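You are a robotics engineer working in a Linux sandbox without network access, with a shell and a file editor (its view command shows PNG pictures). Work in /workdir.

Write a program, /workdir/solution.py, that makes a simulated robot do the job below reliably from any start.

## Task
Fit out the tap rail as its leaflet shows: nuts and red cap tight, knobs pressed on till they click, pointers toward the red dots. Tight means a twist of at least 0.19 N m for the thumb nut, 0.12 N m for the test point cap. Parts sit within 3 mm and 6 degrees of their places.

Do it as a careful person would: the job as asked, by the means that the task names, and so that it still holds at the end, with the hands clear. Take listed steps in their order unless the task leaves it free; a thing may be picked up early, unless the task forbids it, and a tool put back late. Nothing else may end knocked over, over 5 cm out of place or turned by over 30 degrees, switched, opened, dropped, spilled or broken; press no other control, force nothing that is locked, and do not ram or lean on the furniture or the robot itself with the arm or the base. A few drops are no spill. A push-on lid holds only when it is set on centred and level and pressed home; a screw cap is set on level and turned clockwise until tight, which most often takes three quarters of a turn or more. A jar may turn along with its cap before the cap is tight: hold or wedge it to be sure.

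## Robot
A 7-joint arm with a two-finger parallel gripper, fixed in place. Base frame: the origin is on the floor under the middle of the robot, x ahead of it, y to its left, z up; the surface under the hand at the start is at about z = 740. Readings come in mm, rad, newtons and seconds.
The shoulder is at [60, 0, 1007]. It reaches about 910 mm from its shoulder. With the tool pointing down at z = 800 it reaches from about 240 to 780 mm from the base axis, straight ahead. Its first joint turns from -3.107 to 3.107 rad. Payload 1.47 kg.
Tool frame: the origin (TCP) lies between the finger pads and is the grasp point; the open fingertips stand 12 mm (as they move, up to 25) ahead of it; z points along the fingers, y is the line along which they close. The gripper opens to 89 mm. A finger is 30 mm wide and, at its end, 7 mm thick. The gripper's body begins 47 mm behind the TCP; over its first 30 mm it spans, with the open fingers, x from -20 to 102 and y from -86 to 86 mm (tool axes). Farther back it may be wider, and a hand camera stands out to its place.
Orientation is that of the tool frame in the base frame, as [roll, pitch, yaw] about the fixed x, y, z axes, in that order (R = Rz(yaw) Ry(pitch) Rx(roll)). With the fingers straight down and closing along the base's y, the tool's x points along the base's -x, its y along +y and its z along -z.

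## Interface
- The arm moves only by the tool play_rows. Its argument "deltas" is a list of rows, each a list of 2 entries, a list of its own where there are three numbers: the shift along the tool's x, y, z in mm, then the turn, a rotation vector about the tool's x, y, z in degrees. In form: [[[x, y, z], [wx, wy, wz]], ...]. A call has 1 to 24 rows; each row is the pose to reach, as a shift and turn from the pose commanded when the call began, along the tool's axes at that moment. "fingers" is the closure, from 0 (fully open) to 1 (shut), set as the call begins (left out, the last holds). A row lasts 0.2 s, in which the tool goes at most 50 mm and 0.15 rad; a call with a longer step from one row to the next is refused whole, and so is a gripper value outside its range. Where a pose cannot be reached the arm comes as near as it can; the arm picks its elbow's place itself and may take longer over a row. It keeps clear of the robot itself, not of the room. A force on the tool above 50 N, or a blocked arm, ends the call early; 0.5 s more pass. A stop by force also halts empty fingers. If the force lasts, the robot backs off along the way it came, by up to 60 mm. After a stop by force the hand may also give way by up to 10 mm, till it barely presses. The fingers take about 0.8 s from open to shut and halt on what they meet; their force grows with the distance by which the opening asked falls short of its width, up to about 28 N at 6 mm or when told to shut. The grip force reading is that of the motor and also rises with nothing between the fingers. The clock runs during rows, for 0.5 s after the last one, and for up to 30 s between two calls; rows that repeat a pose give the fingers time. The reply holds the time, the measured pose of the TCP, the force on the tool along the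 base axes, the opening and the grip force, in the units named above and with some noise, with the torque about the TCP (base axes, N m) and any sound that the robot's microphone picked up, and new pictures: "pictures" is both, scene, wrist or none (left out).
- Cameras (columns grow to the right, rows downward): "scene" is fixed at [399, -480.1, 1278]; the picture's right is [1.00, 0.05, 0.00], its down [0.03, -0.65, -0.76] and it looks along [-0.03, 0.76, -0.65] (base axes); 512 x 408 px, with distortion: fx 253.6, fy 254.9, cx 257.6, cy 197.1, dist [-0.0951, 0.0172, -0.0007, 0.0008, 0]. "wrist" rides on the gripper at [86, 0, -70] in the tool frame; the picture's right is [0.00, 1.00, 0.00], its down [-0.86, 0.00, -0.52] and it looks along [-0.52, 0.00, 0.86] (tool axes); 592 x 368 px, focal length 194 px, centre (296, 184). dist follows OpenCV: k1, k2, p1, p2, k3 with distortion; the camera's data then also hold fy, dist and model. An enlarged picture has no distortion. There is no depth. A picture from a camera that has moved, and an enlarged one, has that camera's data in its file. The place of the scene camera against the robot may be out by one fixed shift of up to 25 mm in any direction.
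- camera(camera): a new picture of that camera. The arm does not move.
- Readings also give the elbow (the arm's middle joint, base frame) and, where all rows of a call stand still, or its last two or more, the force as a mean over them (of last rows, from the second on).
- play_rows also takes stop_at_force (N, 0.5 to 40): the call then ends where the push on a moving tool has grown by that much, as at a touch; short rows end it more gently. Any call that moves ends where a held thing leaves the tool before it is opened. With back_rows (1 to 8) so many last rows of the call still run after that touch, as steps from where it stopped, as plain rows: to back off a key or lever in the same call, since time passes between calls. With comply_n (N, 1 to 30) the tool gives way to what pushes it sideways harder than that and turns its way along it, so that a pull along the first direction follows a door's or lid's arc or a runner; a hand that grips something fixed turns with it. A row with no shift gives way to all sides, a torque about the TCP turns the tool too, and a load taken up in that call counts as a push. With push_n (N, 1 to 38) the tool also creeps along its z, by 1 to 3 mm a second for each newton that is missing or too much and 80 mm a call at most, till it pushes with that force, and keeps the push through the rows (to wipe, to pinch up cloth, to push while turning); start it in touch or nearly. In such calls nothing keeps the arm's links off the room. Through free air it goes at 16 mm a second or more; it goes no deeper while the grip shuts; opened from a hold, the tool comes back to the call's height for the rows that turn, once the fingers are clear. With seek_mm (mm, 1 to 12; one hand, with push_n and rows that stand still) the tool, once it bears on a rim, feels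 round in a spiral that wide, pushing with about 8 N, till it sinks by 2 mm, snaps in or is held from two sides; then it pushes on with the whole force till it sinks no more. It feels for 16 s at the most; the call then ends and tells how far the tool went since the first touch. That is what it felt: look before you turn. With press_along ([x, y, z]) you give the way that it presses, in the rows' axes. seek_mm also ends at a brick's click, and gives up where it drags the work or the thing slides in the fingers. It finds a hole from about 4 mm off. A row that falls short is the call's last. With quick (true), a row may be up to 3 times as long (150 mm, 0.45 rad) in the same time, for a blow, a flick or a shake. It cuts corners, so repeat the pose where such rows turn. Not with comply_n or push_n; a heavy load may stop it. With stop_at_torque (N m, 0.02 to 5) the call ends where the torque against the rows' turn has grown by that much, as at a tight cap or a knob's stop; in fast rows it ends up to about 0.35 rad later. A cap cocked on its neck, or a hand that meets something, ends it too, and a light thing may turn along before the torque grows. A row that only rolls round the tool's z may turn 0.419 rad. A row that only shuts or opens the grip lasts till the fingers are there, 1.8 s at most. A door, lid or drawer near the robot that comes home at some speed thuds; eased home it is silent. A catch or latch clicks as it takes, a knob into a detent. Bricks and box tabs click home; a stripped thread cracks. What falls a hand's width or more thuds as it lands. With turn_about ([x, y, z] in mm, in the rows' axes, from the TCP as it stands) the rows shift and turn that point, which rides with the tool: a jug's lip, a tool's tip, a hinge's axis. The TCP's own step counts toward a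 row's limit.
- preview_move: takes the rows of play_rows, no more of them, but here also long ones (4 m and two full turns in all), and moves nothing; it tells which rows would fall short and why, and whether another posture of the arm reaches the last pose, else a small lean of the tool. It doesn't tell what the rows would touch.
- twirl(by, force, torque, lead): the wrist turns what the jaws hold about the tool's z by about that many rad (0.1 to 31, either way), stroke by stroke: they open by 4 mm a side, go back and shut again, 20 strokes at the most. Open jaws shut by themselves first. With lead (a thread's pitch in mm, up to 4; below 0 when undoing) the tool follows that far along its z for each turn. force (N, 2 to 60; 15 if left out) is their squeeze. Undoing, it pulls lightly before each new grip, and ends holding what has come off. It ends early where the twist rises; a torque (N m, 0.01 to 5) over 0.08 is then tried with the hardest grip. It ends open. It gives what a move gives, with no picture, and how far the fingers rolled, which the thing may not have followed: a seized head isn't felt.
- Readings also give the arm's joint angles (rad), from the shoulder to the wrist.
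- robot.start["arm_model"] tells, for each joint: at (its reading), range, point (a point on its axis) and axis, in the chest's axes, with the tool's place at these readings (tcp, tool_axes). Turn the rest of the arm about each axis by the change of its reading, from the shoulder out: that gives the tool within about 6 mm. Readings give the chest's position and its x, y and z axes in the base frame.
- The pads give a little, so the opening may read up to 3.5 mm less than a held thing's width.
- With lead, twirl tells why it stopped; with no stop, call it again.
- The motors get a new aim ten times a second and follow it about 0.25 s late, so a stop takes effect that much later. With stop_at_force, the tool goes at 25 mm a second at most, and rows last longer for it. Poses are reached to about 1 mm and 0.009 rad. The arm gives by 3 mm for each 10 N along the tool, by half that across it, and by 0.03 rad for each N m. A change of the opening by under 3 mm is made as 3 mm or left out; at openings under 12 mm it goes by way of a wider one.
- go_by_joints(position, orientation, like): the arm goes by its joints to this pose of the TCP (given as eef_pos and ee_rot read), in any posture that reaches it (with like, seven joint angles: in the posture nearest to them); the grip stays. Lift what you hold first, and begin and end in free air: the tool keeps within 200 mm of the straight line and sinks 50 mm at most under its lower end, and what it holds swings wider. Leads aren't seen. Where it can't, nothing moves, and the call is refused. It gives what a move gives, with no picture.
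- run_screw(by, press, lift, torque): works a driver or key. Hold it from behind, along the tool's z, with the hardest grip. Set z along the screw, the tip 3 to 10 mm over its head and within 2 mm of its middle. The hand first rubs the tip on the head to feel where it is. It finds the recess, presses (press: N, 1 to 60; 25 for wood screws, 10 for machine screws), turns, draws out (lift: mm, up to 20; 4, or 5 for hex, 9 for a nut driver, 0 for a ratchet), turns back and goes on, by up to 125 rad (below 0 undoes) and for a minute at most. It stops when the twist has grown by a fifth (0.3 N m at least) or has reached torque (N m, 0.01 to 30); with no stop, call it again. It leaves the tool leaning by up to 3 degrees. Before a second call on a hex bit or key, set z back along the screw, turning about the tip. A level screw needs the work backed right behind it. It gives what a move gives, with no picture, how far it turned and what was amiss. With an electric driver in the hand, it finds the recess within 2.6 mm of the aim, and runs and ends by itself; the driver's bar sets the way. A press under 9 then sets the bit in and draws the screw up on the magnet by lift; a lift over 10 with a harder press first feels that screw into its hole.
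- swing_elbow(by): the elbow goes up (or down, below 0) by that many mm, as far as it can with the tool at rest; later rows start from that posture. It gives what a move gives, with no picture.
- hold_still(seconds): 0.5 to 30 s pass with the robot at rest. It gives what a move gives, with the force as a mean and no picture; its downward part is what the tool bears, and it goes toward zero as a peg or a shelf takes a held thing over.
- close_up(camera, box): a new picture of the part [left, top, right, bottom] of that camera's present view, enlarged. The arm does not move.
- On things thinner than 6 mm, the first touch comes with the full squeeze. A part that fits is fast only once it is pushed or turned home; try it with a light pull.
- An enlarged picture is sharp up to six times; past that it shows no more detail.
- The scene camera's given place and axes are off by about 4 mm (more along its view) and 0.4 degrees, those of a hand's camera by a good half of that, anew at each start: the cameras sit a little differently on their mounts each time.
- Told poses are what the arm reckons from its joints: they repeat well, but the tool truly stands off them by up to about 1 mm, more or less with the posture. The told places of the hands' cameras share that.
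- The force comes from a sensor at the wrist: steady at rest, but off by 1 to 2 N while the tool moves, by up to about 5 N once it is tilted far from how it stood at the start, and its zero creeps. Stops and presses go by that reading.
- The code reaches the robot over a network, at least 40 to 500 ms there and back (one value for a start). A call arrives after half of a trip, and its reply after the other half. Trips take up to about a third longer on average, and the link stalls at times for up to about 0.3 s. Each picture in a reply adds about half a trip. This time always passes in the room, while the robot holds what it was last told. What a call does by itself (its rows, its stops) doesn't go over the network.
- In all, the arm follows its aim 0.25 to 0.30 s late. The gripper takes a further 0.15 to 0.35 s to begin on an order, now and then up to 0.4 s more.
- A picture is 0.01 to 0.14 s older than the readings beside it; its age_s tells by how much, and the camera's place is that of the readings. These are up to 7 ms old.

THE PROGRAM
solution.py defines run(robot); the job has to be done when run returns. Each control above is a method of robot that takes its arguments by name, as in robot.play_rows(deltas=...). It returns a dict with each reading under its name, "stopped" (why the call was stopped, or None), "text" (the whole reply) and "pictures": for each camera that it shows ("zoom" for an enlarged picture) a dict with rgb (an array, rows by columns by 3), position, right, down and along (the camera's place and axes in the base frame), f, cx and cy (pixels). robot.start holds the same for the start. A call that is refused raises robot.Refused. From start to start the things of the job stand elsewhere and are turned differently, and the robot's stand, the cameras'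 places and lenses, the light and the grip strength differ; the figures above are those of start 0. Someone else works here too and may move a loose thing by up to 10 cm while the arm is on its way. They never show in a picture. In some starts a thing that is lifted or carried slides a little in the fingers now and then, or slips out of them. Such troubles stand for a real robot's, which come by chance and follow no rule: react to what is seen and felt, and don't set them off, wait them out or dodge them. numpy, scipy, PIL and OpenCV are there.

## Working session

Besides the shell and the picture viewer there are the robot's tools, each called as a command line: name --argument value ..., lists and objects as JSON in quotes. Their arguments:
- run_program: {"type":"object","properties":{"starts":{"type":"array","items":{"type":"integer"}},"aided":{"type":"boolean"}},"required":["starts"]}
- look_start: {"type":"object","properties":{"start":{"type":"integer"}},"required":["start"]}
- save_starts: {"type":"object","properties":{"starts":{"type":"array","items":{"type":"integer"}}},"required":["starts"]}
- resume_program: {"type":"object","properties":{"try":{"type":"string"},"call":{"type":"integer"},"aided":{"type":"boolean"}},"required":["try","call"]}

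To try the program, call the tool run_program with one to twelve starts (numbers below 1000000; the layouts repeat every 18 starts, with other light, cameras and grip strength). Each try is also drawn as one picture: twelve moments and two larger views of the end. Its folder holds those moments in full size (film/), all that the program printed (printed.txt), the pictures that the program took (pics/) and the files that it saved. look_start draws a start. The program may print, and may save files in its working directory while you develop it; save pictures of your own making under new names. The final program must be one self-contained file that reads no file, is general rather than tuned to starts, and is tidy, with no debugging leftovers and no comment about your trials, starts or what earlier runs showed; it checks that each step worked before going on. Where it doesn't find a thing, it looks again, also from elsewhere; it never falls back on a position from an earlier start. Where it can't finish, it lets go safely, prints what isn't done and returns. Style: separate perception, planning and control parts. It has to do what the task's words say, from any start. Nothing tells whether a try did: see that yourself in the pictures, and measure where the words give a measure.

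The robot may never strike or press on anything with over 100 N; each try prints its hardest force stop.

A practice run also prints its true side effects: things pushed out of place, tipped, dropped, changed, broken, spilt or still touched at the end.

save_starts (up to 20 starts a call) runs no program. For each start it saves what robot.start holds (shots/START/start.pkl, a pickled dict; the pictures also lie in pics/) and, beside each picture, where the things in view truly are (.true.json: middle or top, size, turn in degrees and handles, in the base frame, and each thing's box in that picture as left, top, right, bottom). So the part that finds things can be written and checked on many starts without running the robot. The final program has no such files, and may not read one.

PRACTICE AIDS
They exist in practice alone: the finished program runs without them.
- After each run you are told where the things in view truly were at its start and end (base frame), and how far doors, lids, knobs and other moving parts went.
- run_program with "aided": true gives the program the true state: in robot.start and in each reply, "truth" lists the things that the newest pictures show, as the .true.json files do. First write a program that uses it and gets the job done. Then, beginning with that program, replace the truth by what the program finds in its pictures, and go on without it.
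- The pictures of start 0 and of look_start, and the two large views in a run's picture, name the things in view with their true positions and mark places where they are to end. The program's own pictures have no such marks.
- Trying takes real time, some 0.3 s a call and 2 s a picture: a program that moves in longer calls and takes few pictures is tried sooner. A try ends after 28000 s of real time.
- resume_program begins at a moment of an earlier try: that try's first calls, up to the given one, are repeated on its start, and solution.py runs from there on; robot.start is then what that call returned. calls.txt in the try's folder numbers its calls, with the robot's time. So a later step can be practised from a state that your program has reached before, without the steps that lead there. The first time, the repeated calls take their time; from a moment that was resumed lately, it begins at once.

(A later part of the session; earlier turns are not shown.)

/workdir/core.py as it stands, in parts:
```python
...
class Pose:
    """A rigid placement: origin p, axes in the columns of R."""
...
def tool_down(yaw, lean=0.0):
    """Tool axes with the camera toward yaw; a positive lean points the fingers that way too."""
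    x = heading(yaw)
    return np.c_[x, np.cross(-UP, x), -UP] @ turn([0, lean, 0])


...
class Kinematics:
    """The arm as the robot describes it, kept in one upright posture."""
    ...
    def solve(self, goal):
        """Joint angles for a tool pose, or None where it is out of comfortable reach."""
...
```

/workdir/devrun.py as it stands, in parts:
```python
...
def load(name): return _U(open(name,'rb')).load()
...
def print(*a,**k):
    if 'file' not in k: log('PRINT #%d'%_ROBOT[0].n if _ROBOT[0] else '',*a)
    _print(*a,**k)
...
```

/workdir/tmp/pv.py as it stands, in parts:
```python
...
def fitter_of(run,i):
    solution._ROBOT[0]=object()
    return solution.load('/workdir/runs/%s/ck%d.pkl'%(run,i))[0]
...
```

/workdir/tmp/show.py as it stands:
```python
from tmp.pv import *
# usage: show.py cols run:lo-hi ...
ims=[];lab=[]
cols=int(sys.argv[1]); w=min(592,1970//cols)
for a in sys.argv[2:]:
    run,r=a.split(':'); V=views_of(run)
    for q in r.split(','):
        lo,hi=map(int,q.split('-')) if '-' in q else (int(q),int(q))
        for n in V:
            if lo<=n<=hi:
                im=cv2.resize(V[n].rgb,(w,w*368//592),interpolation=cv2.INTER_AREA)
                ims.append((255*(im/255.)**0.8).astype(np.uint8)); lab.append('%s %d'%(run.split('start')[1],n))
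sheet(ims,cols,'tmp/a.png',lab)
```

View /workdir/tmp/a.png

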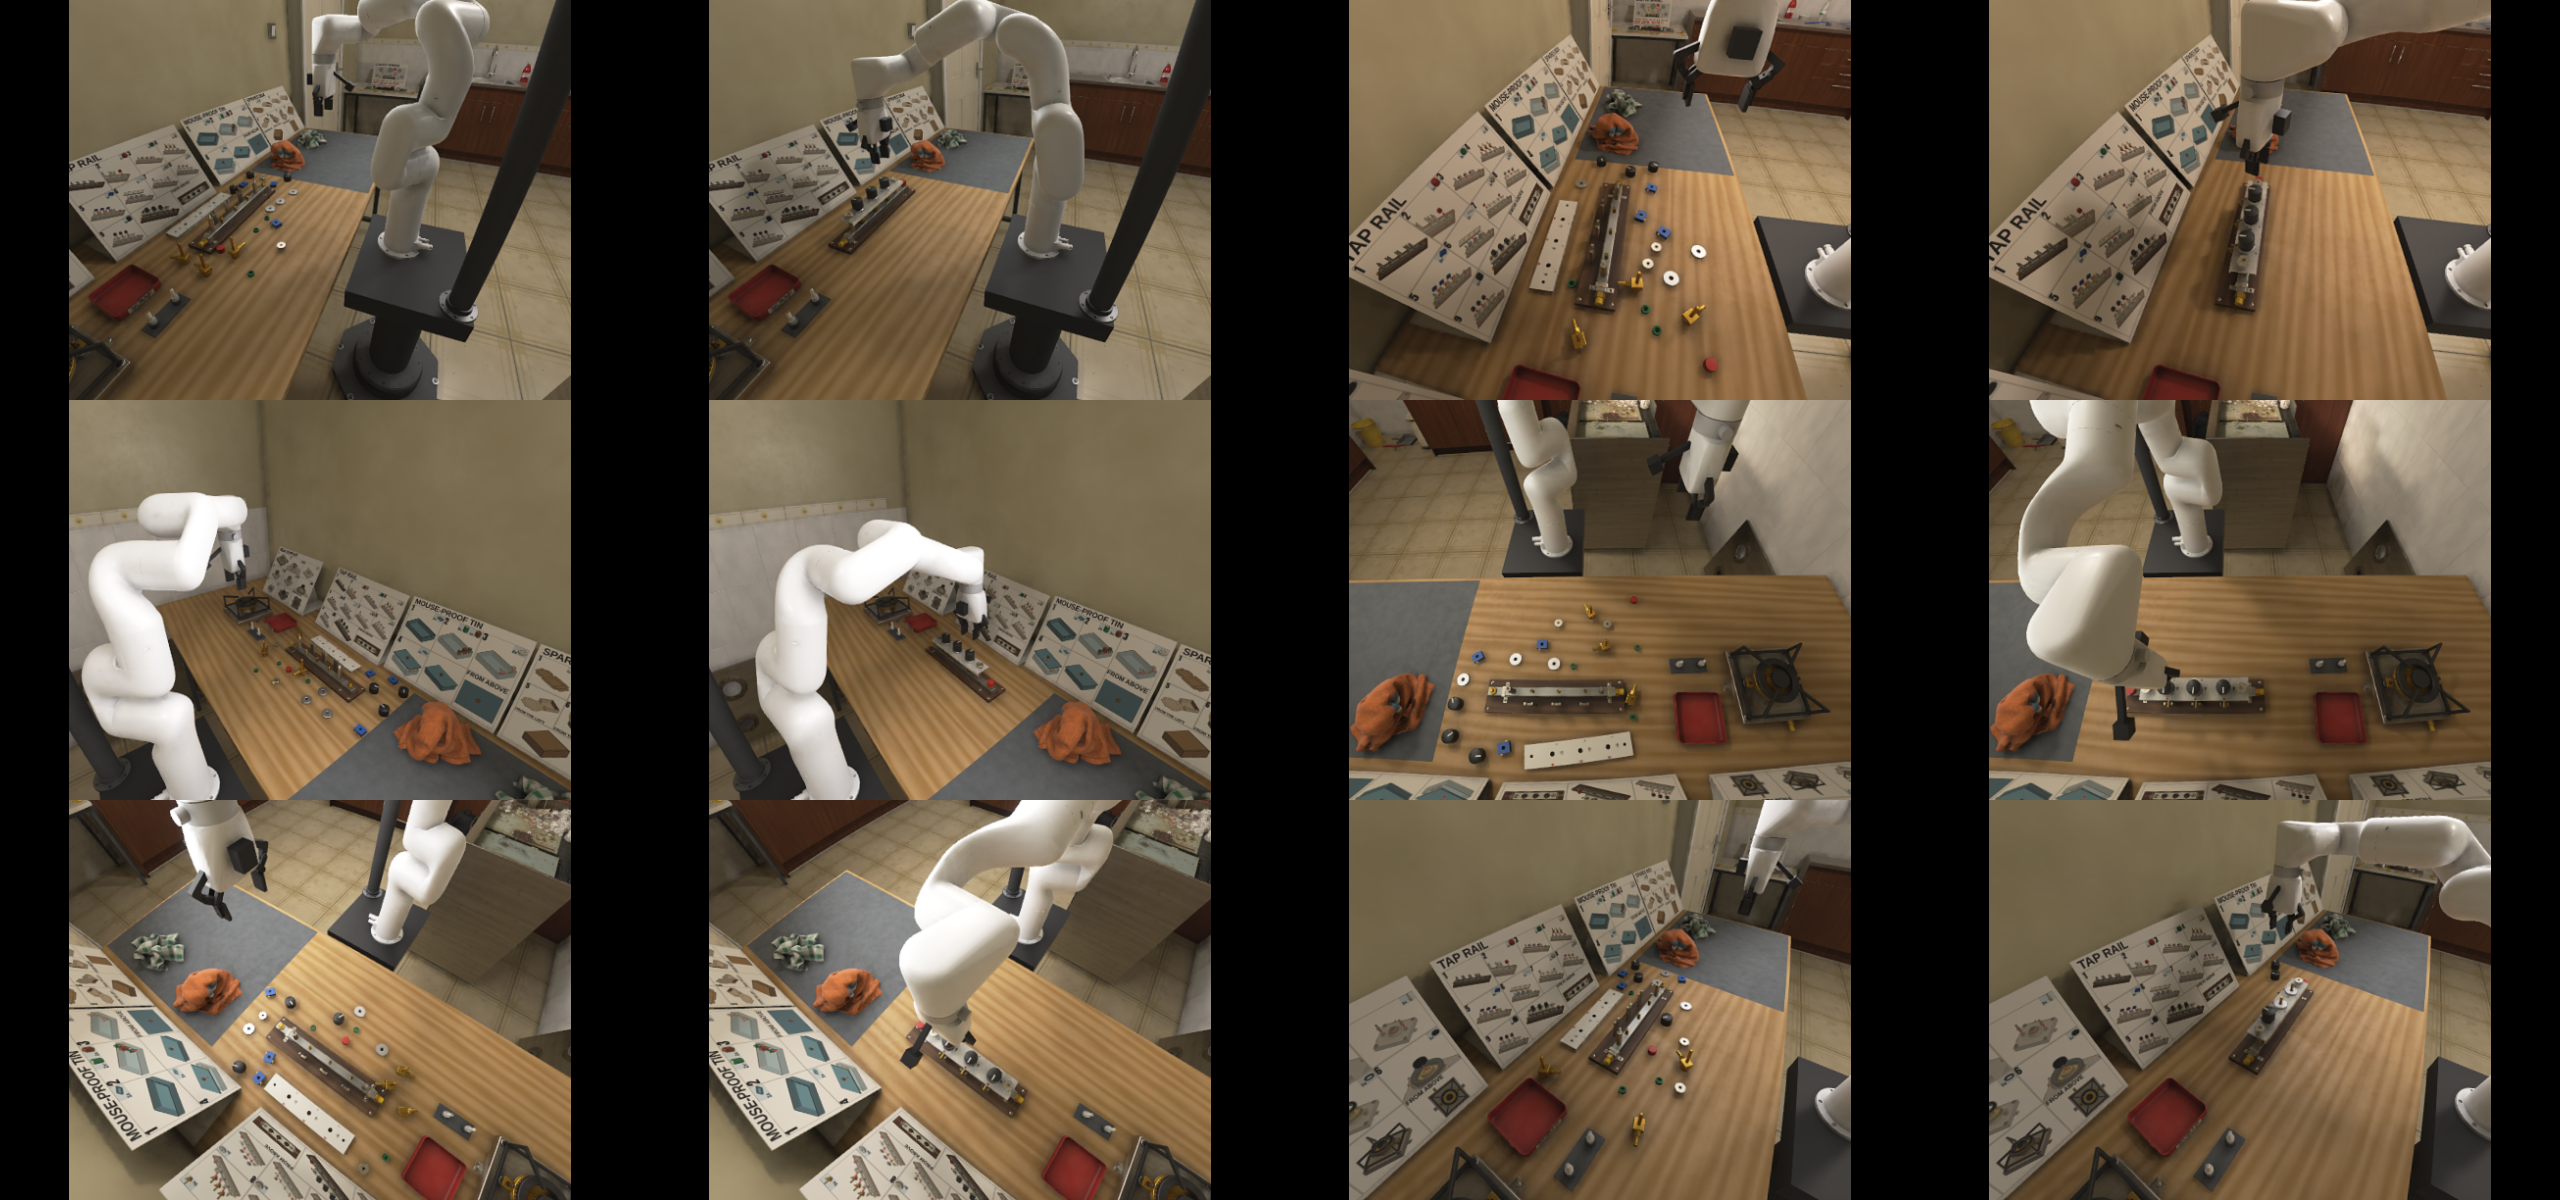

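```bash
cd /workdir; grep -n "SEAT 17" -A48 runs/037_start43/log.txt | cut -c1-200; cat src/26_parts.py
```

```text
205:SEAT 17 knob at x = 0 on the rail call 710 t 1529.2 real 2375 j [ 0.02  0.29  0.16  1.84 -0.07  1.02 -2.24]
206-   next_move knob direct tilt 0 -> 0 grip 34+14 lean 0 -> 0 clear 20.45 56.33
207-   look_at knob [ 695.48 -190.54] -> 0.79 [0.25 0.03 0.55] 0.35
208-    STOP #721 play_rows stopped in row 5: the held thing left the tool; the commanded pose is now the measured one
209-PRINT #721 knob at x = 0 on the rail: the arm did not arrive: stopped in row 5: the held thing left the tool; the commanded pose is now the measured one
210-   holds_something False 0.0
211-   examine #739 knob [ 715.1  -191.67] -> 0.85 [ 711.56 -197.93  753.08] axis [-0. -0.  1.]
212-   examine #751 knob [ 711.18 -197.89] -> 0.85 [ 711.74 -198.05  752.38] axis [-0. -0.  1.]
213-   examine #760 knob [ 741.83 -257.87] -> 0.84 [ 742.78 -257.59  752.48] axis [ 0. -0.  1.]
214-   next_move knob direct tilt 0 -> 0 grip 34+14 lean 0 -> 0 clear 25.12 34.87
215-   look_at knob [ 711.74 -198.05] -> 0.76 [0.22 0.63 1.28] -24.27
216-   examine #777 knob [ 711.96 -197.42] -> 0.86 [ 711.67 -198.07  752.81] axis [ 0. -0.  1.]
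217-   examine #786 knob [ 743.1  -257.35] -> 0.85 [ 742.32 -257.55  752.66] axis [0. 0. 1.]
218-   next_move knob direct tilt 0 -> 0 grip 34+14 lean 0 -> 0 clear 25.38 35.18
219-   look_at knob [ 711.67 -198.07] -> 0.76 [0.26 0.87 0.83] -24.67
220-   examine #803 knob [ 711.93 -197.2 ] -> 0.85 [ 711.62 -197.95  752.35] axis [ 0. -0.  1.]
221-   examine #812 knob [ 742.98 -257.43] -> 0.84 [ 742.37 -257.4   753.03] axis [ 0. -0.  1.]
222-   next_move knob direct tilt 0 -> 0 grip 34+14 lean 0 -> 0 clear 28.47 34.87
223-   look_at knob [ 711.62 -197.95] -> 0.75 [0.18 0.59 1.32] -30.83
224-   examine #830 knob [ 711.8  -197.36] -> 0.86 [ 711.62 -197.9   752.54] axis [ 0. -0.  1.]
225-   examine #839 knob [ 742.87 -257.6 ] -> 0.85 [ 742.55 -257.28  752.6 ] axis [ 0. -0.  1.]
226-   next_move knob direct tilt 0 -> 0 grip 34+14 lean 0 -> 0 clear 28.59 34.92
227-   look_at knob [ 711.62 -197.9 ] -> 0.75 [-0.01  0.64  1.23] -31.24
228-   examine #856 knob [ 711.61 -197.26] -> 0.85 [ 711.6  -197.93  752.22] axis [ 0. -0.  1.]
229-   examine #865 knob [ 742.64 -257.69] -> 0.84 [ 742.44 -257.69  752.57] axis [ 0. -0.  1.]
230-   next_move knob direct tilt 0 -> 0 grip 34+14 lean 0 -> 0 clear 25.2 34.92
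231-   look_at knob [ 711.6  -197.93] -> 0.76 [0.23 0.51 1.49] -23.84
232-   examine #882 knob [ 711.83 -197.43] -> 0.86 [ 711.62 -197.77  752.97] axis [ 0. -0.  1.]
233-   examine #891 knob [ 742.94 -257.43] -> 0.84 [ 742.4  -257.69  752.97] axis [ 0. -0.  1.]
234-   next_move knob direct tilt 0 -> 0 grip 34+14 lean 0 -> 0 clear 28.04 35.29
235-   look_at knob [ 711.62 -197.77] -> 0.74 [0.04 0.26 0.77] -29.01
236-   examine #908 knob [ 711.66 -197.51] -> 0.85 [ 711.63 -197.82  752.42] axis [ 0. -0.  1.]
237-   examine #917 knob [ 742.83 -257.55] -> 0.84 [ 742.46 -257.73  752.88] axis [ 0. -0.  1.]
238-   next_move knob direct tilt 0 -> 0 grip 34+14 lean 0 -> 0 clear 28.99 34.88
239-   look_at knob [ 711.63 -197.82] -> 0.74 [0.14 0.69 1.27] -30.99
240-   examine #934 knob [ 711.78 -197.13] -> 0.85 [ 711.63 -197.82  751.97] axis [-0. -0.  1.]
241-   examine #943 knob [ 742.8  -257.44] -> 0.84 [ 742.2  -257.91  752.98] axis [ 0. -0.  1.]
242-   next_move knob direct tilt 0 -> 0 grip 34+14 lean 0 -> 0 clear 25.12 34.74
243-   look_at knob [ 711.63 -197.82] -> 0.75 [0.22 0.67 1.69] -22.85
244-   examine #960 knob [ 711.85 -197.15] -> 0.85 [ 711.71 -197.66  753.17] axis [ 0. -0.  1.]
245-   examine #969 knob [ 742.97 -257.04] -> 0.84 [ 742.63 -257.58  752.58] axis [ 0. -0.  1.]
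246-   next_move knob direct tilt 0 -> 0 grip 34+14 lean 0 -> 0 clear 27.1 35.4
247-   look_at knob [ 711.71 -197.66] -> 0.76 [-0.1   0.24  0.52] -27.17
248-   examine #986 knob [ 711.62 -197.42] -> 0.85 [ 711.53 -197.84  752.65] axis [ 0. -0.  1.]
249-   examine #995 knob [ 742.7  -257.45] -> 0.84 [ 742.29 -257.45  752.96] axis [ 0. -0.  1.]
250-   next_move knob direct tilt 0 -> 0 grip 34+14 lean 0 -> 0 clear 27.85 35.24
251-   look_at knob [ 711.53 -197.84] -> 0.75 [0.15 0.37 1.01] -29.29
252-PRINT #1000 knob at x = 0 on the rail: no knob could be picked up
253-   examine #1013 knob [ 711.68 -197.48] -> 0.85 [ 711.74 -198.    752.38] axis [ 0. -0.  1.]
# Redness and yellowness of each colour, counted from those of the bench's wood.
COLOURS = {"wood": (0, 0), "brass": (0.04, 0.5), "blue": (-0.55, -0.8), "green": (-0.62, 0.03),
           "grey": (-0.21, -0.33), "red": (0.75, -0.27), "orange": (0.35, 0.12)}


def wood_tint(views):
    _, red, yellow = tints(np.vstack([view.rgb[::4, ::4].reshape(-1, 3) for view in views]).astype(np.float32))
    woody = (red > 0.12) & (red < 0.55) & (yellow > 0.22) & (yellow < 0.95)
    return np.array([np.median(red[woody]), np.median(yellow[woody])])


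def has_colour(rgb, colour, wood):
    _, red, yellow = tints(rgb)
    distances = [(red - wood[0] - r) ** 2 + (yellow - wood[1] - y) ** 2 for r, y in COLOURS.values()]
    return np.argmin(distances, 0) == list(COLOURS).index(colour)


def kernel_mean(image, inside):
    return cv2.filter2D(image.astype(np.float32), -1, (inside / inside.sum()).astype(np.float32),
                        borderType=cv2.BORDER_CONSTANT)


def peaks(score, spacing, least, most):
    """Cells of the highest local maxima."""
    top = cv2.dilate(score, np.ones((2 * spacing + 1,) * 2, np.uint8))
    cells = np.argwhere((score >= top) & (score > least))
    return sorted(map(tuple, cells), key=lambda cell: -score[cell])[:most]


@dataclass(eq=False)
class Part:
    kind: Kind
    pose: Pose
    score: float = 0.0
    examined: bool = False  # whether it was seen from all sides

    @property
    def stands(self):
        return self.pose.tilt < 20 * DEG

    @property
    def middle(self):
        return self.pose.to_world(self.kind.core)

    @property
    def surface(self):
        return self.pose.to_world(self.kind.shape.surface)

    def distance(self, points):
        """How far points lie beside the part, as seen from above."""
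        ends = [(-110, 0, 0), (120, 0, 0)] if self.kind is PANELS else [(0, 0, 0), (0, 0, self.kind.height)]
        first, last = self.pose.to_world(ends)[:, :2]
        way, offsets = unit(last - first), points[..., :2] - first
        along = np.clip(offsets @ way, 0, np.linalg.norm(last - first))
        return np.linalg.norm(offsets - along[..., None] * way, axis=-1) - self.kind.radius

    def overlaps(self, other):
        return min(self.distance(other.middle) - 0.7 * other.kind.radius,
                   other.distance(self.middle) - 0.7 * self.kind.radius) < 0


def at_rest(kind, axes, point):
    """The pose of a part with these axes that lies on the bench with its middle over a point."""
    lowest = (kind.shape.surface @ axes.T)[:, 2].min()
    return Pose(point - (axes @ kind.core) * [1, 1, 0] - lowest * UP, axes)


class PartFinder:
    """Finds loose parts that stand on the bench, round the rail with what is fitted to it."""

    def __init__(self, rail, assembly, wood):
        self.rail, self.assembly, self.wood = rail, assembly, wood

    def in_sight(self, point, view, border=0.0):
        """Whether a point shows, at least border mm inside the picture."""
        sight = point + np.outer(np.arange(0, 200, 2.0), unit(view.camera.p - point))
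        screens = view.screens + [(self.assembly, self.rail)]
        return (view.shows(view.project(point), border * view.f / np.linalg.norm(view.camera.p - point))
                and not any(shape.holds(place.to_local(sight), -2).any() for shape, place in screens))

    def off_board(self, points, margin=0.0):
        return ~BOARD.holds(self.rail.to_local(points) * [1, 1, 0] + 5 * UP, -margin)

    def spots(self, kind, view):
        """Places where something of the kind's colour and size stands."""
        plan = Plan.under(view, self.rail, 1.5)
        rgb, covered = plan.picture(view, kind.face)
        n = int(kind.radius / plan.cell) + 2
        u, v = np.meshgrid(*[np.arange(-n, n + 1) * plan.cell] * 2)
        likeness = has_colour(rgb, kind.colour, self.wood) * 1.0
        if kind in (NUTS, BEZELS):  # bright metal may mirror the bench
            likeness += 0.75 * has_colour(rgb, "wood", self.wood)
        share = kernel_mean(likeness * covered, np.hypot(u, v) < kind.radius)
        rim = abs(np.hypot(u, v) - kind.radius) < 0.6 * plan.cell
        way = np.round(np.arctan2(v, u) / np.pi * EdgeMap.BINS).astype(int) % EdgeMap.BINS
        maps = EdgeMap(rgb).by_direction(1)[:, 1:-1, 1:-1] * covered
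        votes = np.mean([kernel_mean(maps[i], rim & (way == i)) for i in np.unique(way[rim])], 0)
        score = share * (votes if kind.colour == "grey" else 0.3 + votes) * self.off_board(plan.points)
        points = [plan.points[cell] for cell in peaks(score.astype(np.float32), n, 0.2, 14)]
        return [Pose(point, self.rail.R) for point in points
                if self.in_sight(point + kind.face * UP, view, 0.7 * kind.radius)][:8]

    def oddities(self, kind, view, parts):
        """Places where something small, and none of these parts, stands out from the bench: (score, point)."""
        plan = Plan.under(view, self.rail, 1.5)
        rgb, covered = plan.picture(view, kind.radius)
        if kind.colour == "grey":
            around = cv2.medianBlur(rgb.astype(np.uint8), 51)
            odd = np.clip(abs(np.log((rgb + 4) / (around + 4.0))).max(2) / 0.15 - 0.7, 0, 1)
        else:
            odd = has_colour(rgb, kind.colour, self.wood)
        odd = odd * covered * self.off_board(plan.points, 2)
        for part in parts:
            if kind.colour in ("grey", part.kind.colour):
                shift = (part.middle - view.camera.p) * (part.middle[2] - self.rail.p[2] - kind.radius)
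                odd = odd * (part.distance(plan.points + shift / (part.middle[2] - view.camera.p[2])) > 5)
        reach = np.hypot(*np.meshgrid(*[np.arange(-30, 31) * plan.cell] * 2))
        score = kernel_mean(odd, reach < kind.radius) - kernel_mean(odd, abs(reach - kind.radius - 17) < 7)
        return [(score[cell], plan.points[cell]) for cell in peaks(score, 12, 0.15, 12)
                if self.in_sight(plan.points[cell] + kind.radius * UP, view, kind.radius)]

    def examine(self, kind, views, point):
        """The part of this kind that lies at a point, whichever way up."""
        fits = []
        for tilt, roll in ((0, 0), *kind.rests):
            lying = turn([0, tilt * DEG, 0]) @ turn(UP * roll * DEG)
            sectors = [[0]] if kind.turned and tilt % 180 == 0 else np.arange(0, 360, 8).reshape(5, -1)
            for yaws in sectors:
                poses = [at_rest(kind, turn(UP * yaw * DEG) @ lying, point) for yaw in yaws]
                for _, pose in search(views, kind.shape, poses, grid(*np.eye(3)[:2], 14, 1.4))[:1]:
                    tip = 0.15 * (tilt % 180 > 0)
                    _, pose = refine(views, kind.shape, pose, np.array([4, 4, 1 + 10 * tip, tip, tip, 0.2]), blur=6)
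                    fits.append((*self.evidence(kind, views, pose), pose))
        _, score, pose = max(fits, key=lambda fit: fit[0], default=(0, 0.0, Pose(point)))
        return Part(kind, pose, score, True)

    @staticmethod
    def evidence(kind, views, pose):
        """How much of what the views show a part at this pose explains, and the share of its edges that show."""
        shares = [refine([view], kind.shape, pose, np.array([0.7, 0.7, 0.7, 0, 0, 0]))[0] for view in views]
        counts = np.array([len(outline_in(view, kind.shape, pose)[0]) for view in views])
        return (np.array(shares) - 0.3) @ counts, np.average(shares, weights=counts + 1e-6)

    def panel_spots(self, views):
        plan = Plan(self.rail, (-700, 700), (-550, 400), 4.0)
        grey = np.zeros(plan.points.shape[:2], np.float32)
        for view in views:
            rgb, covered = plan.picture(view, PANELS.face)
            grey = np.maximum(grey, has_colour(rgb, "grey", self.wood) & covered)
        u, v = np.meshgrid(*[np.arange(-42, 43) * plan.cell] * 2)
        yaws, scores = np.arange(0, 180, 3) * DEG, []
        for yaw in yaws:
            along, across = abs(u * np.cos(yaw) + v * np.sin(yaw)), abs(v * np.cos(yaw) - u * np.sin(yaw))
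            inside = (along < 135) & (across < 27)
            scores.append(kernel_mean(grey, inside) - kernel_mean(grey, (along < 155) & (across < 45) & ~inside))
        best = np.max(scores, 0) * self.off_board(plan.points)
        return [Pose.upright(plan.points[cell], self.rail.yaw + yaws[np.argmax(scores, 0)[cell]])
                for cell in peaks(best.astype(np.float32), 15, 0.45, 2)]

    def fit(self, kind, views, guess):
        """The part of this kind that fits best near a guess."""
        view = min(views, key=lambda v: np.linalg.norm(v.project(guess.p) / v.size - [0.5, 0.45]))
        reach, turns = {PANELS: (16, np.arange(-3, 3.1, 1.5)), TAPS: (8, np.arange(0, 360, 12)),
                        SWITCHES: (5, np.arange(0, 180, 12))}.get(kind, (5, [0]))
        poses = [Pose.upright(guess.p, guess.yaw + t * DEG) for t in turns]
        results = search([view], kind.shape, poses, grid(*self.rail.R.T[:2], reach, reach / 8))
        if kind is TAPS:
            results.sort(key=lambda result: -result[0] - 0.4 * self.outlet_shows(view, result[1]))
        slack = np.array([4, 4, 0.7, 0, 0, 0 if kind.turned else 0.2])
        fits = [refine(views, kind.shape, pose, slack) for _, pose in results[:2]]
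        score, pose = max(fits, key=lambda fit: fit[0], default=(0.0, guess))
        if kind is PANELS:
            return self.read_panel(views, view, pose)
        if kind is KNOBS:
            shows, pose = read_pointer(view, pose)
            score *= shows
        return Part(kind, pose, score)

    def read_panel(self, views, view, rough):
        """Settles the panel's place along its length by its holes, and its heading by its red dots."""
        poses = [Pose.upright(rough.p, rough.yaw + flip) for flip in (0, np.pi)]
        fits = search([view], PANEL_FACE, poses, np.outer(np.arange(-90, 90.1, 1.0), rough.R[:, 0]))
        if not fits:
            return Part(PANELS, rough)
        redness, _, pose = max((self.dots_show(view, pose), score, pose) for score, pose in fits)
        score, pose = refine(views, PANEL, pose, np.array([2, 2, 0.7, 0, 0, 0.05]))
        return Part(PANELS, pose, score * (redness > 0.25))

    @staticmethod
    def dots_show(view, pose):
        """How much redder the panel is at its dots than opposite them."""
        dots, blanks = pose.to_world(RED_DOTS), pose.to_world(RED_DOTS * [1, -1, 1])
        seen = view.shows(view.project(dots)) & view.shows(view.project(blanks))
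        return (tints(view.colours(dots))[1] - tints(view.colours(blanks))[1])[seen].mean() if seen.any() else 0.0

    def outlet_shows(self, view, pose):
        """The share of a tap's outlet that is brass in the view; what the tap hides counts half."""
        points = np.array([(x, y, 20.0) for x in (-2, 2) for y in range(24, 40, 2)])
        hidden = TAP_BODY.hides(points, pose.to_local(view.camera.p), -2.0)
        return np.where(hidden, 0.5, has_colour(view.colours(pose.to_world(points)), "brass", self.wood)).mean()

    def stands_free(self, part, view):
        """Whether bare bench or mat shows round most of a part."""
        ring = np.array([heading(a) for a in np.arange(36) * 10 * DEG]) * (part.kind.radius + 7)
        rgb = view.colours(part.pose.p + ring + part.kind.face * UP)
        light = tints(rgb)[0]
        even = abs(light - np.median(light)) < 0.08
        return (has_colour(rgb, "wood", self.wood) | has_colour(rgb, "grey", self.wood) & even).mean() > 0.55

    def find(self, kinds, views):
        """The parts of these kinds that the views show, surest first."""
        found = []
        for kind in kinds:
            if kind is PANELS:
                found += [self.fit(kind, views, spot) for spot in self.panel_spots(views)]
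                continue
            for view in views:
                fits = [self.fit(kind, [view], spot) for spot in self.spots(kind, view)]
                found += [part for part in fits if self.stands_free(part, view)]
        parts = []
        for part in sorted(found, key=lambda part: -part.score - 0.25 * (part.kind is KNOBS)):
            if part.score > part.kind.sure and not any(map(part.overlaps, parts)):
                parts.append(part)
        return parts

    def update(self, parts, kinds, views):
        """A list of parts brought up to date with new views.  Those that have fallen over are kept as they are."""
        tipped = [part for part in parts if not part.stands]
        found = [new for new in self.find(kinds, views) if not any(map(new.overlaps, tipped))]
        for part in parts:
            if not part.stands or any(map(part.overlaps, found)):
                continue
            top = part.pose.p + part.kind.face * UP
            clear = [view for view in views if self.in_sight(top, view, part.kind.radius + 5)]
            if clear:
                part = self.fit(part.kind, clear[:1], part.pose)
            if part.score > 0.8 * part.kind.sure:
                found.append(part)
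        return found + tipped

    def clutter(self, views, parts):
        """Points on top of all that is neither bench, rail nor part, taken as higher the wider it is."""
        plan = Plan(self.rail, (-650, 600), (-500, 450), 5.0)
        bare = ~self.off_board(plan.points, 10)
        for view in views:
            rgb, covered = plan.picture(view)
            bare |= covered & has_colour(rgb, "wood", self.wood)
        for part in parts:
            bare |= part.distance(plan.points) < 5 + 0.6 * part.kind.face
        taken = cv2.morphologyEx((~bare).astype(np.uint8), cv2.MORPH_OPEN, np.ones((3, 3), np.uint8))
        depth = cv2.distanceTransform(taken, cv2.DIST_L2, 3) * plan.cell
        keep = (depth > 0) & (depth < 130)
        return plan.points[keep] + np.outer(15 + 2 * depth[keep], UP)


def read_pointer(view, pose):
    """Whether the pointer shows on a standing knob, and the knob's pose turned to match it."""
    angles = np.arange(0, 360, 3) * DEG
    rays = np.array([heading(a) for a in angles])[:, None] * np.arange(4, 14)[:, None]
    light = np.sort(tints(view.colours(pose.p + KNOBS.height * UP + rays))[0], 1)[:, :7].mean(1)
    rough = Pose.upright(pose.p, angles[light.argmax()] - np.pi / 2)
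    score, seen = refine([view], POINTER, rough, np.array([0.8, 0.8, 0, 0, 0, 0.15]), blur=5)
    return score > 0.45 and light.max() - np.median(light) > 0.35, Pose.upright(pose.p, seen.yaw)


def sight_held(view, kind, expected):
    """The pose of the part between the fingers.  Returns (score, pose)."""
    wide = kind is PANELS
    slack = np.array([1.5, 1.5, 1.5 if wide else 0.15, 0.02 * wide, 0.02 * wide, 0 if kind.turned else 0.03])
    score, pose = refine([view], kind.shape, expected, slack, expected.R, blur=8)
    if kind is KNOBS:
        shows, pose = read_pointer(view, pose)
        score *= shows
    return score, pose


def sight_pin(views, assembly, pin, rail):
    """The rail's pose as it shows close to a pin; each finer fit counts only where it is clear."""
    for shape, slack, blur, least in ((assembly, [2, 2, 1], 8, 0.3), (pin, [1, 1, 0.7], 5, 0.4)):
        score, seen = refine(views, shape, rail, np.r_[slack, 0, 0, 0], blur=blur)
        if score > least and np.linalg.norm((seen.p - rail.p)[:2]) < 1.3 * slack[0]:
            rail = seen
    return rail


def sight_seated(view, seat, rail):
    """The pose of a part on its pin, in the rail's frame.  Returns (score, pose)."""
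    kind = seat.kind
    results = search([view], kind.shape, [rail @ seat.pose], np.outer(np.arange(-4, seat.depth + 6, 0.4), UP))
    if not results:
        return 0.0, seat.pose
    score, pose = refine([view], kind.shape, results[0][1], np.array([0.2, 0.2, 2, 0, 0, 0 if kind.turned else 0.05]))
    if kind is KNOBS:
        shows, pose = read_pointer(view, pose)
        score *= shows
    return score, rail.inverse() @ pose
```

```bash
cd /workdir; grep -n "left the tool" -B4 -A16 runs/037_start39/log.txt | cut -c1-260 | head -50; tail -3 runs/037_start39/log.txt | cut -c1-200
```

```text
32-   feel met at [-0.24 -0.42  1.73] [ 0.64 -0.19 -0.91] [ 0.08 -0.08 -0.01]
33-   insert [ 0.5  -0.41 13.83]
34-   feel met at [ 0.16  0.42 19.78] [-0.29 -0.21  1.03] [ 0.04 -0.01  0.  ]
35-   press 26 over floor 2.78 left [ 2.01  2.09 -0.07]
36:    STOP #172 play_rows stopped in row 2: the held thing left the tool; the commanded pose is now the measured one
37:PRINT #172 seal at x = 0 on the rail: the arm did not arrive: stopped in row 2: the held thing left the tool; the commanded pose is now the measured one
38-   sight_seated 0.71 [ 0.23  0.3  -1.12] 0.0
39-   feel met at [-0.04 -0.38  3.88] [-0.03 -0.15  0.14] [ 0.    0.06 -0.01]
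40-   press 26 over floor 2.48 left [0.07 0.35 0.74]
41-   sight_seated 0.69 [ 0.24  0.34 -1.08] 0.0
42-SEAT 3 seal at x = 70 on the rail call 189 t 413.7 real 644 j [ 0.16  0.41  0.06  1.9  -0.04  0.83 -0.63]
43-   next_move seal direct tilt 0 -> 0 grip 18+14 lean 0 -> 0 clear 33.23 60.0
44-   look_at seal [370.82 232.84] -> 0.73 [-1.07 -4.52 -0.58] -0.0
45-   grasp gap 16.3 1.3 [ 0.2  0.  28.5] foot z -1.21
46-   sight_held 0.55 [-0.36  0.    0.08] -0.0 | free 0.64 [-3.09  0.13  2.7 ] [-0.98 -2.24 -0.01]
47-   sight_pin [-0.28 -0.4  -0.93]
48-   feel met at [0.32 0.25 1.98] [ 1.43  0.37 -1.74] [ 0.02  0.02 -0.01]
49-   insert [-0.25  0.32 14.08]
50-   feel met at [-0.23 -0.22 19.91] [-0.69 -0.02  0.73] [-0.02 -0.02  0.  ]
51-   press 26 over floor 2.41 left [-1.39 -0.52  2.73]
52-   sight_seated 0.7 [ 0.19  0.28 -1.04] 0.0
53-SEAT 4 tap at x = -70 on the rail call 229 t 482.7 real 710 j [ 0.07  0.38  0.02  1.96 -0.02  0.81 -0.77]
--
75-   feel met at [ 0.06 -0.07  2.54] [0.05 0.34 1.22] [0.03 0.   0.  ]
76-   put_down #300
77-   next_move tap direct tilt 0 -> 0 grip 8+18 lean 0 -> 0 clear 60.0 35.12
78-   look_at tap [528.21 369.9 ] -> 0.66 [-0.4   0.33  1.45] 0.4
79:    STOP #311 play_rows stopped in row 6: the held thing left the tool; the commanded pose is now the measured one
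80:PRINT #311 tap at x = 70 on the rail: the arm did not arrive: stopped in row 6: the held thing left the tool; the commanded pose is now the measured one
81-   holds_something False 0.0
82-   examine #329 tap [552.51 313.27] -> 0.5 [556.05 305.47 753.8 ] axis [ 0.36 -0.93  0.08]
83-   next_move none
84-PRINT #329 tap at x = 70 on the rail: no tap can be gripped
85-   survey 0 knob 0.88 481,-148; knob 0.83 672,-170; knob 0.73 747,-178; bezel 0.81 385,104; thumb n 0.81 537,-153; control 0.80 705,152; bezel 0.78 446,152; thumb n 0.74 418,324; spark s 0.72 718,-62; spark s 0.72 613,-148; bezel 0.72 497,-58; spark s 0.71 
86-   examine #359 tap [549.55 315.53] -> 0.48 [556.08 305.58 754.19] axis [ 0.34 -0.94  0.07]
87-   next_move none
88-PRINT #359 tap at x = 70 on the rail: no tap can be gripped
89-   survey 0 knob 0.88 481,-148; knob 0.83 673,-171; knob 0.72 748,-178; bezel 0.82 386,103; control 0.81 705,152; thumb n 0.81 537,-153; bezel 0.79 446,152; thumb n 0.73 418,324; spark s 0.72 476,82; bezel 0.72 497,-58; spark s 0.71 614,-149; spark s 0.70 7
90-   examine #389 tap [550.16 315.71] -> 0.53 [556.38 305.29 753.97] axis [ 0.34 -0.93  0.09]
91-   next_move none
92-PRINT #389 tap at x = 70 on the rail: no tap can be gripped
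93-   survey 0 knob 0.88 481,-148; knob 0.83 673,-171; knob 0.73 748,-178; bezel 0.81 385,103; thumb n 0.80 537,-153; control 0.79 704,152; bezel 0.78 446,152; thumb n 0.73 418,324; spark s 0.72 718,-62; spark s 0.72 614,-149; bezel 0.71 497,-58; spark s 0.71 
94-   examine #419 tap [551.76 313.21] -> 0.53 [556.25 305.74 753.89] axis [ 0.35 -0.93  0.09]
95-   next_move none
96-PRINT #419 tap at x = 70 on the rail: no tap can be gripped
PRINT #509 tap at x = 70 on the rail: no tap can be gripped
PRINT #509 Stopped: the tap at x = 70 on the rail could not be fitted.
PRINT #509 Not done: tap at x = 70 on the rail; spark switch at x = -70 on the rail; spark switch at x = 0 on the rail; spark switch at x = 70 on the rail; control panel at x = 0 on the rail; thumb nu
```

```bash
cd /workdir; sed -n 66,78p runs/037_start39/log.txt | cut -c1-200; ./py tmp/show.py 3 037_start39:284-329
```

```text
   sight_held 0.49 [-0.14  0.06  0.03] -0.46 | free 0.53 [-0.82 -0.31  0.43] [ 1.04 -0.94  0.35]
   sight_pin [ 0.18  0.   -0.42]
   feel met at [0.2  0.11 5.03] [0.59 0.06 1.12] [ 0.08 -0.03  0.01]
   insert [-0.11  0.2   1.03]
   sight_seated 0.61 [0.04 0.02 0.03] 0.23
SEAT 6 tap at x = 70 on the rail call 283 t 585.4 real 820 j [ 0.12  0.36  0.1   1.88 -0.04  0.89  0.41]
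   next_move tap RELOCATE to [528.17 370.09 740.87] tilt 0 -> 0 grip 8+18 lean 14 -> 14 clear 60.0 32.01
   look_at tap [671.62 365.85] -> 0.62 [ 0.21  0.66 -0.53] 1.44
   grasp gap 8.0 28.5 [-15.96   0.    56.79] foot z -1.58
   feel met at [ 0.06 -0.07  2.54] [0.05 0.34 1.22] [0.03 0.   0.  ]
   put_down #300
   next_move tap direct tilt 0 -> 0 grip 8+18 lean 0 -> 0 clear 60.0 35.12
   look_at tap [528.21 369.9 ] -> 0.66 [-0.4   0.33  1.45] 0.4
```

View /workdir/tmp/a.png

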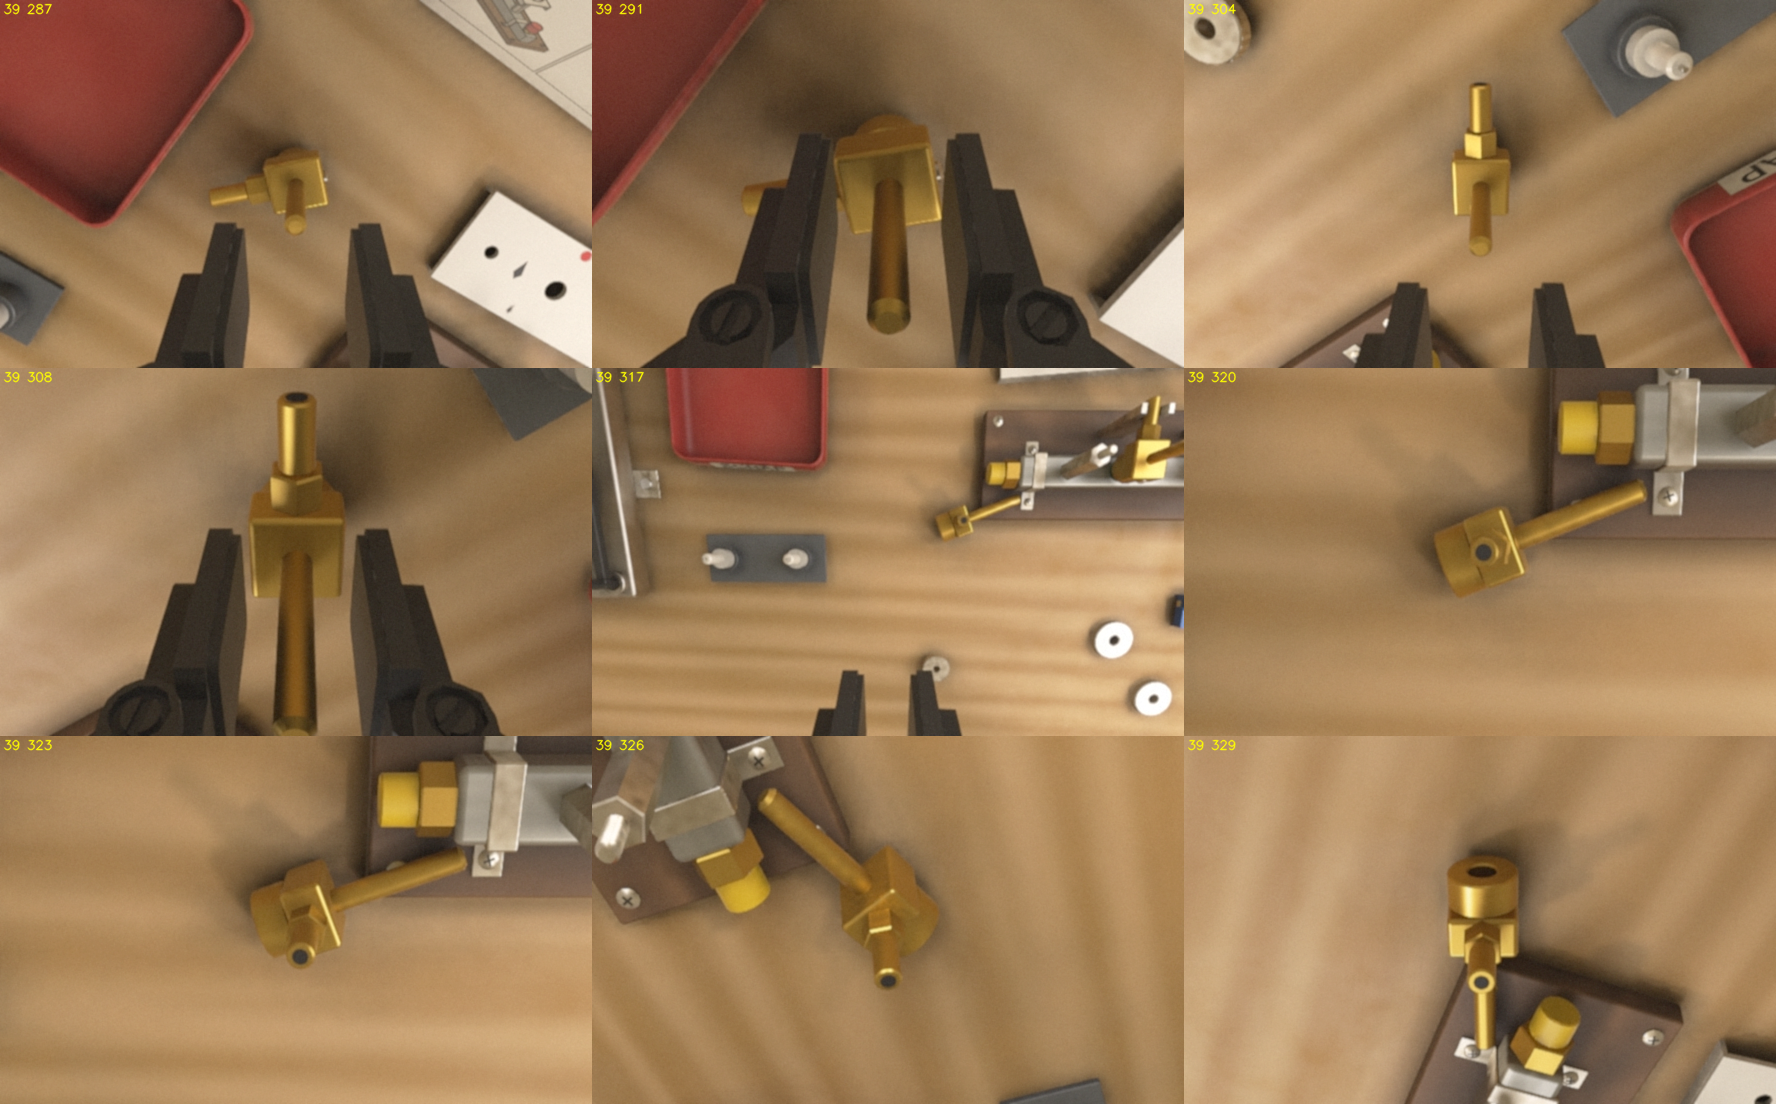

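```bash
cd /workdir; for f in runs/0[23][0-9]_start*/log.txt; do awk -v f=$(echo $f | cut -d/ -f2) '/^SEAT/{s=$3" "$4} /look_at/{la=$0; sub(/.*\[ *(-?[0-9.]+ +-?[0-9.]+) *\] ->.*/,"",la); st="lift"; match($0,/\[[^]]*\]/); p=substr($0,RSTART,RLENGTH)} /grasp gap/{st="carry"} /sight_held/{st="seat"} /STOP.*left the tool/{row=$7; n=$2; pend=1; stg=st} /holds_something/{if(pend&&$2=="False"){printf "%s %s %s %s row %s from %s", f,s,n,stg,row,p; want=1}; pend=0} /examine/{if(want){sub(/.*->/,""); print " ->",$0; want=0}} /^SEAT/{if(want){print ""; want=0}}' $f; done
```

```text
036_start24 thumb nut #522 carry row 5: from [580.6  265.03] ->  0.59 [406.37 208.83 747.42] axis [-0.  0. -1.]
037_start31 spark switch #477 carry row 9: from [ 734.27 -199.67] ->  0.73 [715.01 -79.95 746.85] axis [-0.  0.  1.]
037_start36 spark switch #309 carry row 9: from [405.84  60.51] ->  0.72 [517.04  92.44 745.99] axis [-0. -0.  1.]
037_start37 thumb nut #483 carry row 14: from [338.89 142.89] ->  0.65 [437.96 -46.46 746.38] axis [-0.  0. -1.]
037_start39 tap at #311 lift row 6: from [528.21 369.9 ] ->  0.5 [556.05 305.47 753.8 ] axis [ 0.36 -0.93  0.08]
037_start43 spark switch #399 lift row 6: from [ 512.66 -240.61] ->  0.75 [ 521.57 -236.82  755.42] axis [-0.98 -0.18  0.01]
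037_start43 knob at #721 lift row 5: from [ 695.48 -190.54] ->  0.85 [ 711.56 -197.93  753.08] axis [-0. -0.  1.]
```

```bash
cd /workdir; cat > tmp/t.py <<'E'
from tmp.pv import *
F=fitter_of('037_start44',3); K=F.arm.kinematics; B=F.bench; P=F.planner
print(K.shoulder,B.level)
old=Kinematics.EASY.copy()
for r in (230,260,290,320):
  for h in (30,110,160,210,260):
    T=Pose(K.shoulder*[1,1,0]+[r,0,B.level+h],tool_down(0.3))
    Kinematics.EASY=old; a=K.solve(T)
    Kinematics.EASY=np.array([(-9,9)]*7); print(r,h,a is not None,K.solve(T))
import pickle
print(pickle.load(open('shots/8/start.pkl','rb'))['arm_model']['range'])
E
./py tmp/t.py; sed -n 520,528p runs/037_start31/calls.txt
```

```text
[  60.1     0.12 1006.9 ] 739.339707222282
230 30 False [-0.   -0.36  0.    3.09 -0.    0.41 -0.3 ]
230 110 False [-0.   -0.73  0.    3.01 -0.    0.86 -0.3 ]
230 160 False [-0.   -0.85  0.    2.91 -0.    1.08 -0.3 ]
230 210 False [-0.   -0.9   0.    2.79 -0.    1.25 -0.3 ]
230 260 False [-0.   -0.9   0.    2.65 -0.    1.39 -0.3 ]
260 30 False [-0.   -0.24  0.    2.99 -0.    0.39 -0.3 ]
260 110 False [-0.   -0.57  0.    2.92 -0.    0.79 -0.3 ]
260 160 False [-0.   -0.69  0.    2.83 -0.    1.   -0.3 ]
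260 210 False [-0.   -0.75  0.    2.72 -0.    1.17 -0.3 ]
260 260 False [-0.   -0.78  0.    2.59 -0.    1.33 -0.3 ]
290 30 True [-0.   -0.13  0.    2.89 -0.    0.38 -0.3 ]
290 110 True [-0.   -0.44  0.    2.83 -0.    0.75 -0.3 ]
290 160 False [-0.   -0.55  0.    2.75 -0.    0.94 -0.3 ]
290 210 False [-0.   -0.62  0.    2.65 -0.    1.12 -0.3 ]
290 260 False [-0.   -0.65  0.    2.52 -0.    1.28 -0.3 ]
320 30 True [-0.   -0.04  0.    2.79 -0.    0.4  -0.3 ]
320 110 True [-0.   -0.32  0.    2.74 -0.    0.72 -0.3 ]
320 160 True [-0.   -0.43  0.    2.66 -0.    0.91 -0.3 ]
320 210 True [-0.   -0.5   0.    2.56 -0.    1.08 -0.3 ]
320 260 True [-0.   -0.54  0.    2.44 -0.    1.24 -0.3 ]
[[-3.05433, 3.05433], [-2.02458, 2.05949], [-3.05433, 3.05433], [-0.05236, 3.15905], [-3.05433, 3.05433], [-1.65806, 3.10669], [-3.05433, 3.05433]]
520 924.1 s close_up
521 928.6 s go_by_joints
522 929.4 s play_rows
523 929.5 s close_up
524 961.6 s play_rows
525 964.9 s play_rows
526 965.8 s play_rows
527 966.8 s play_rows
528 966.9 s close_up
```

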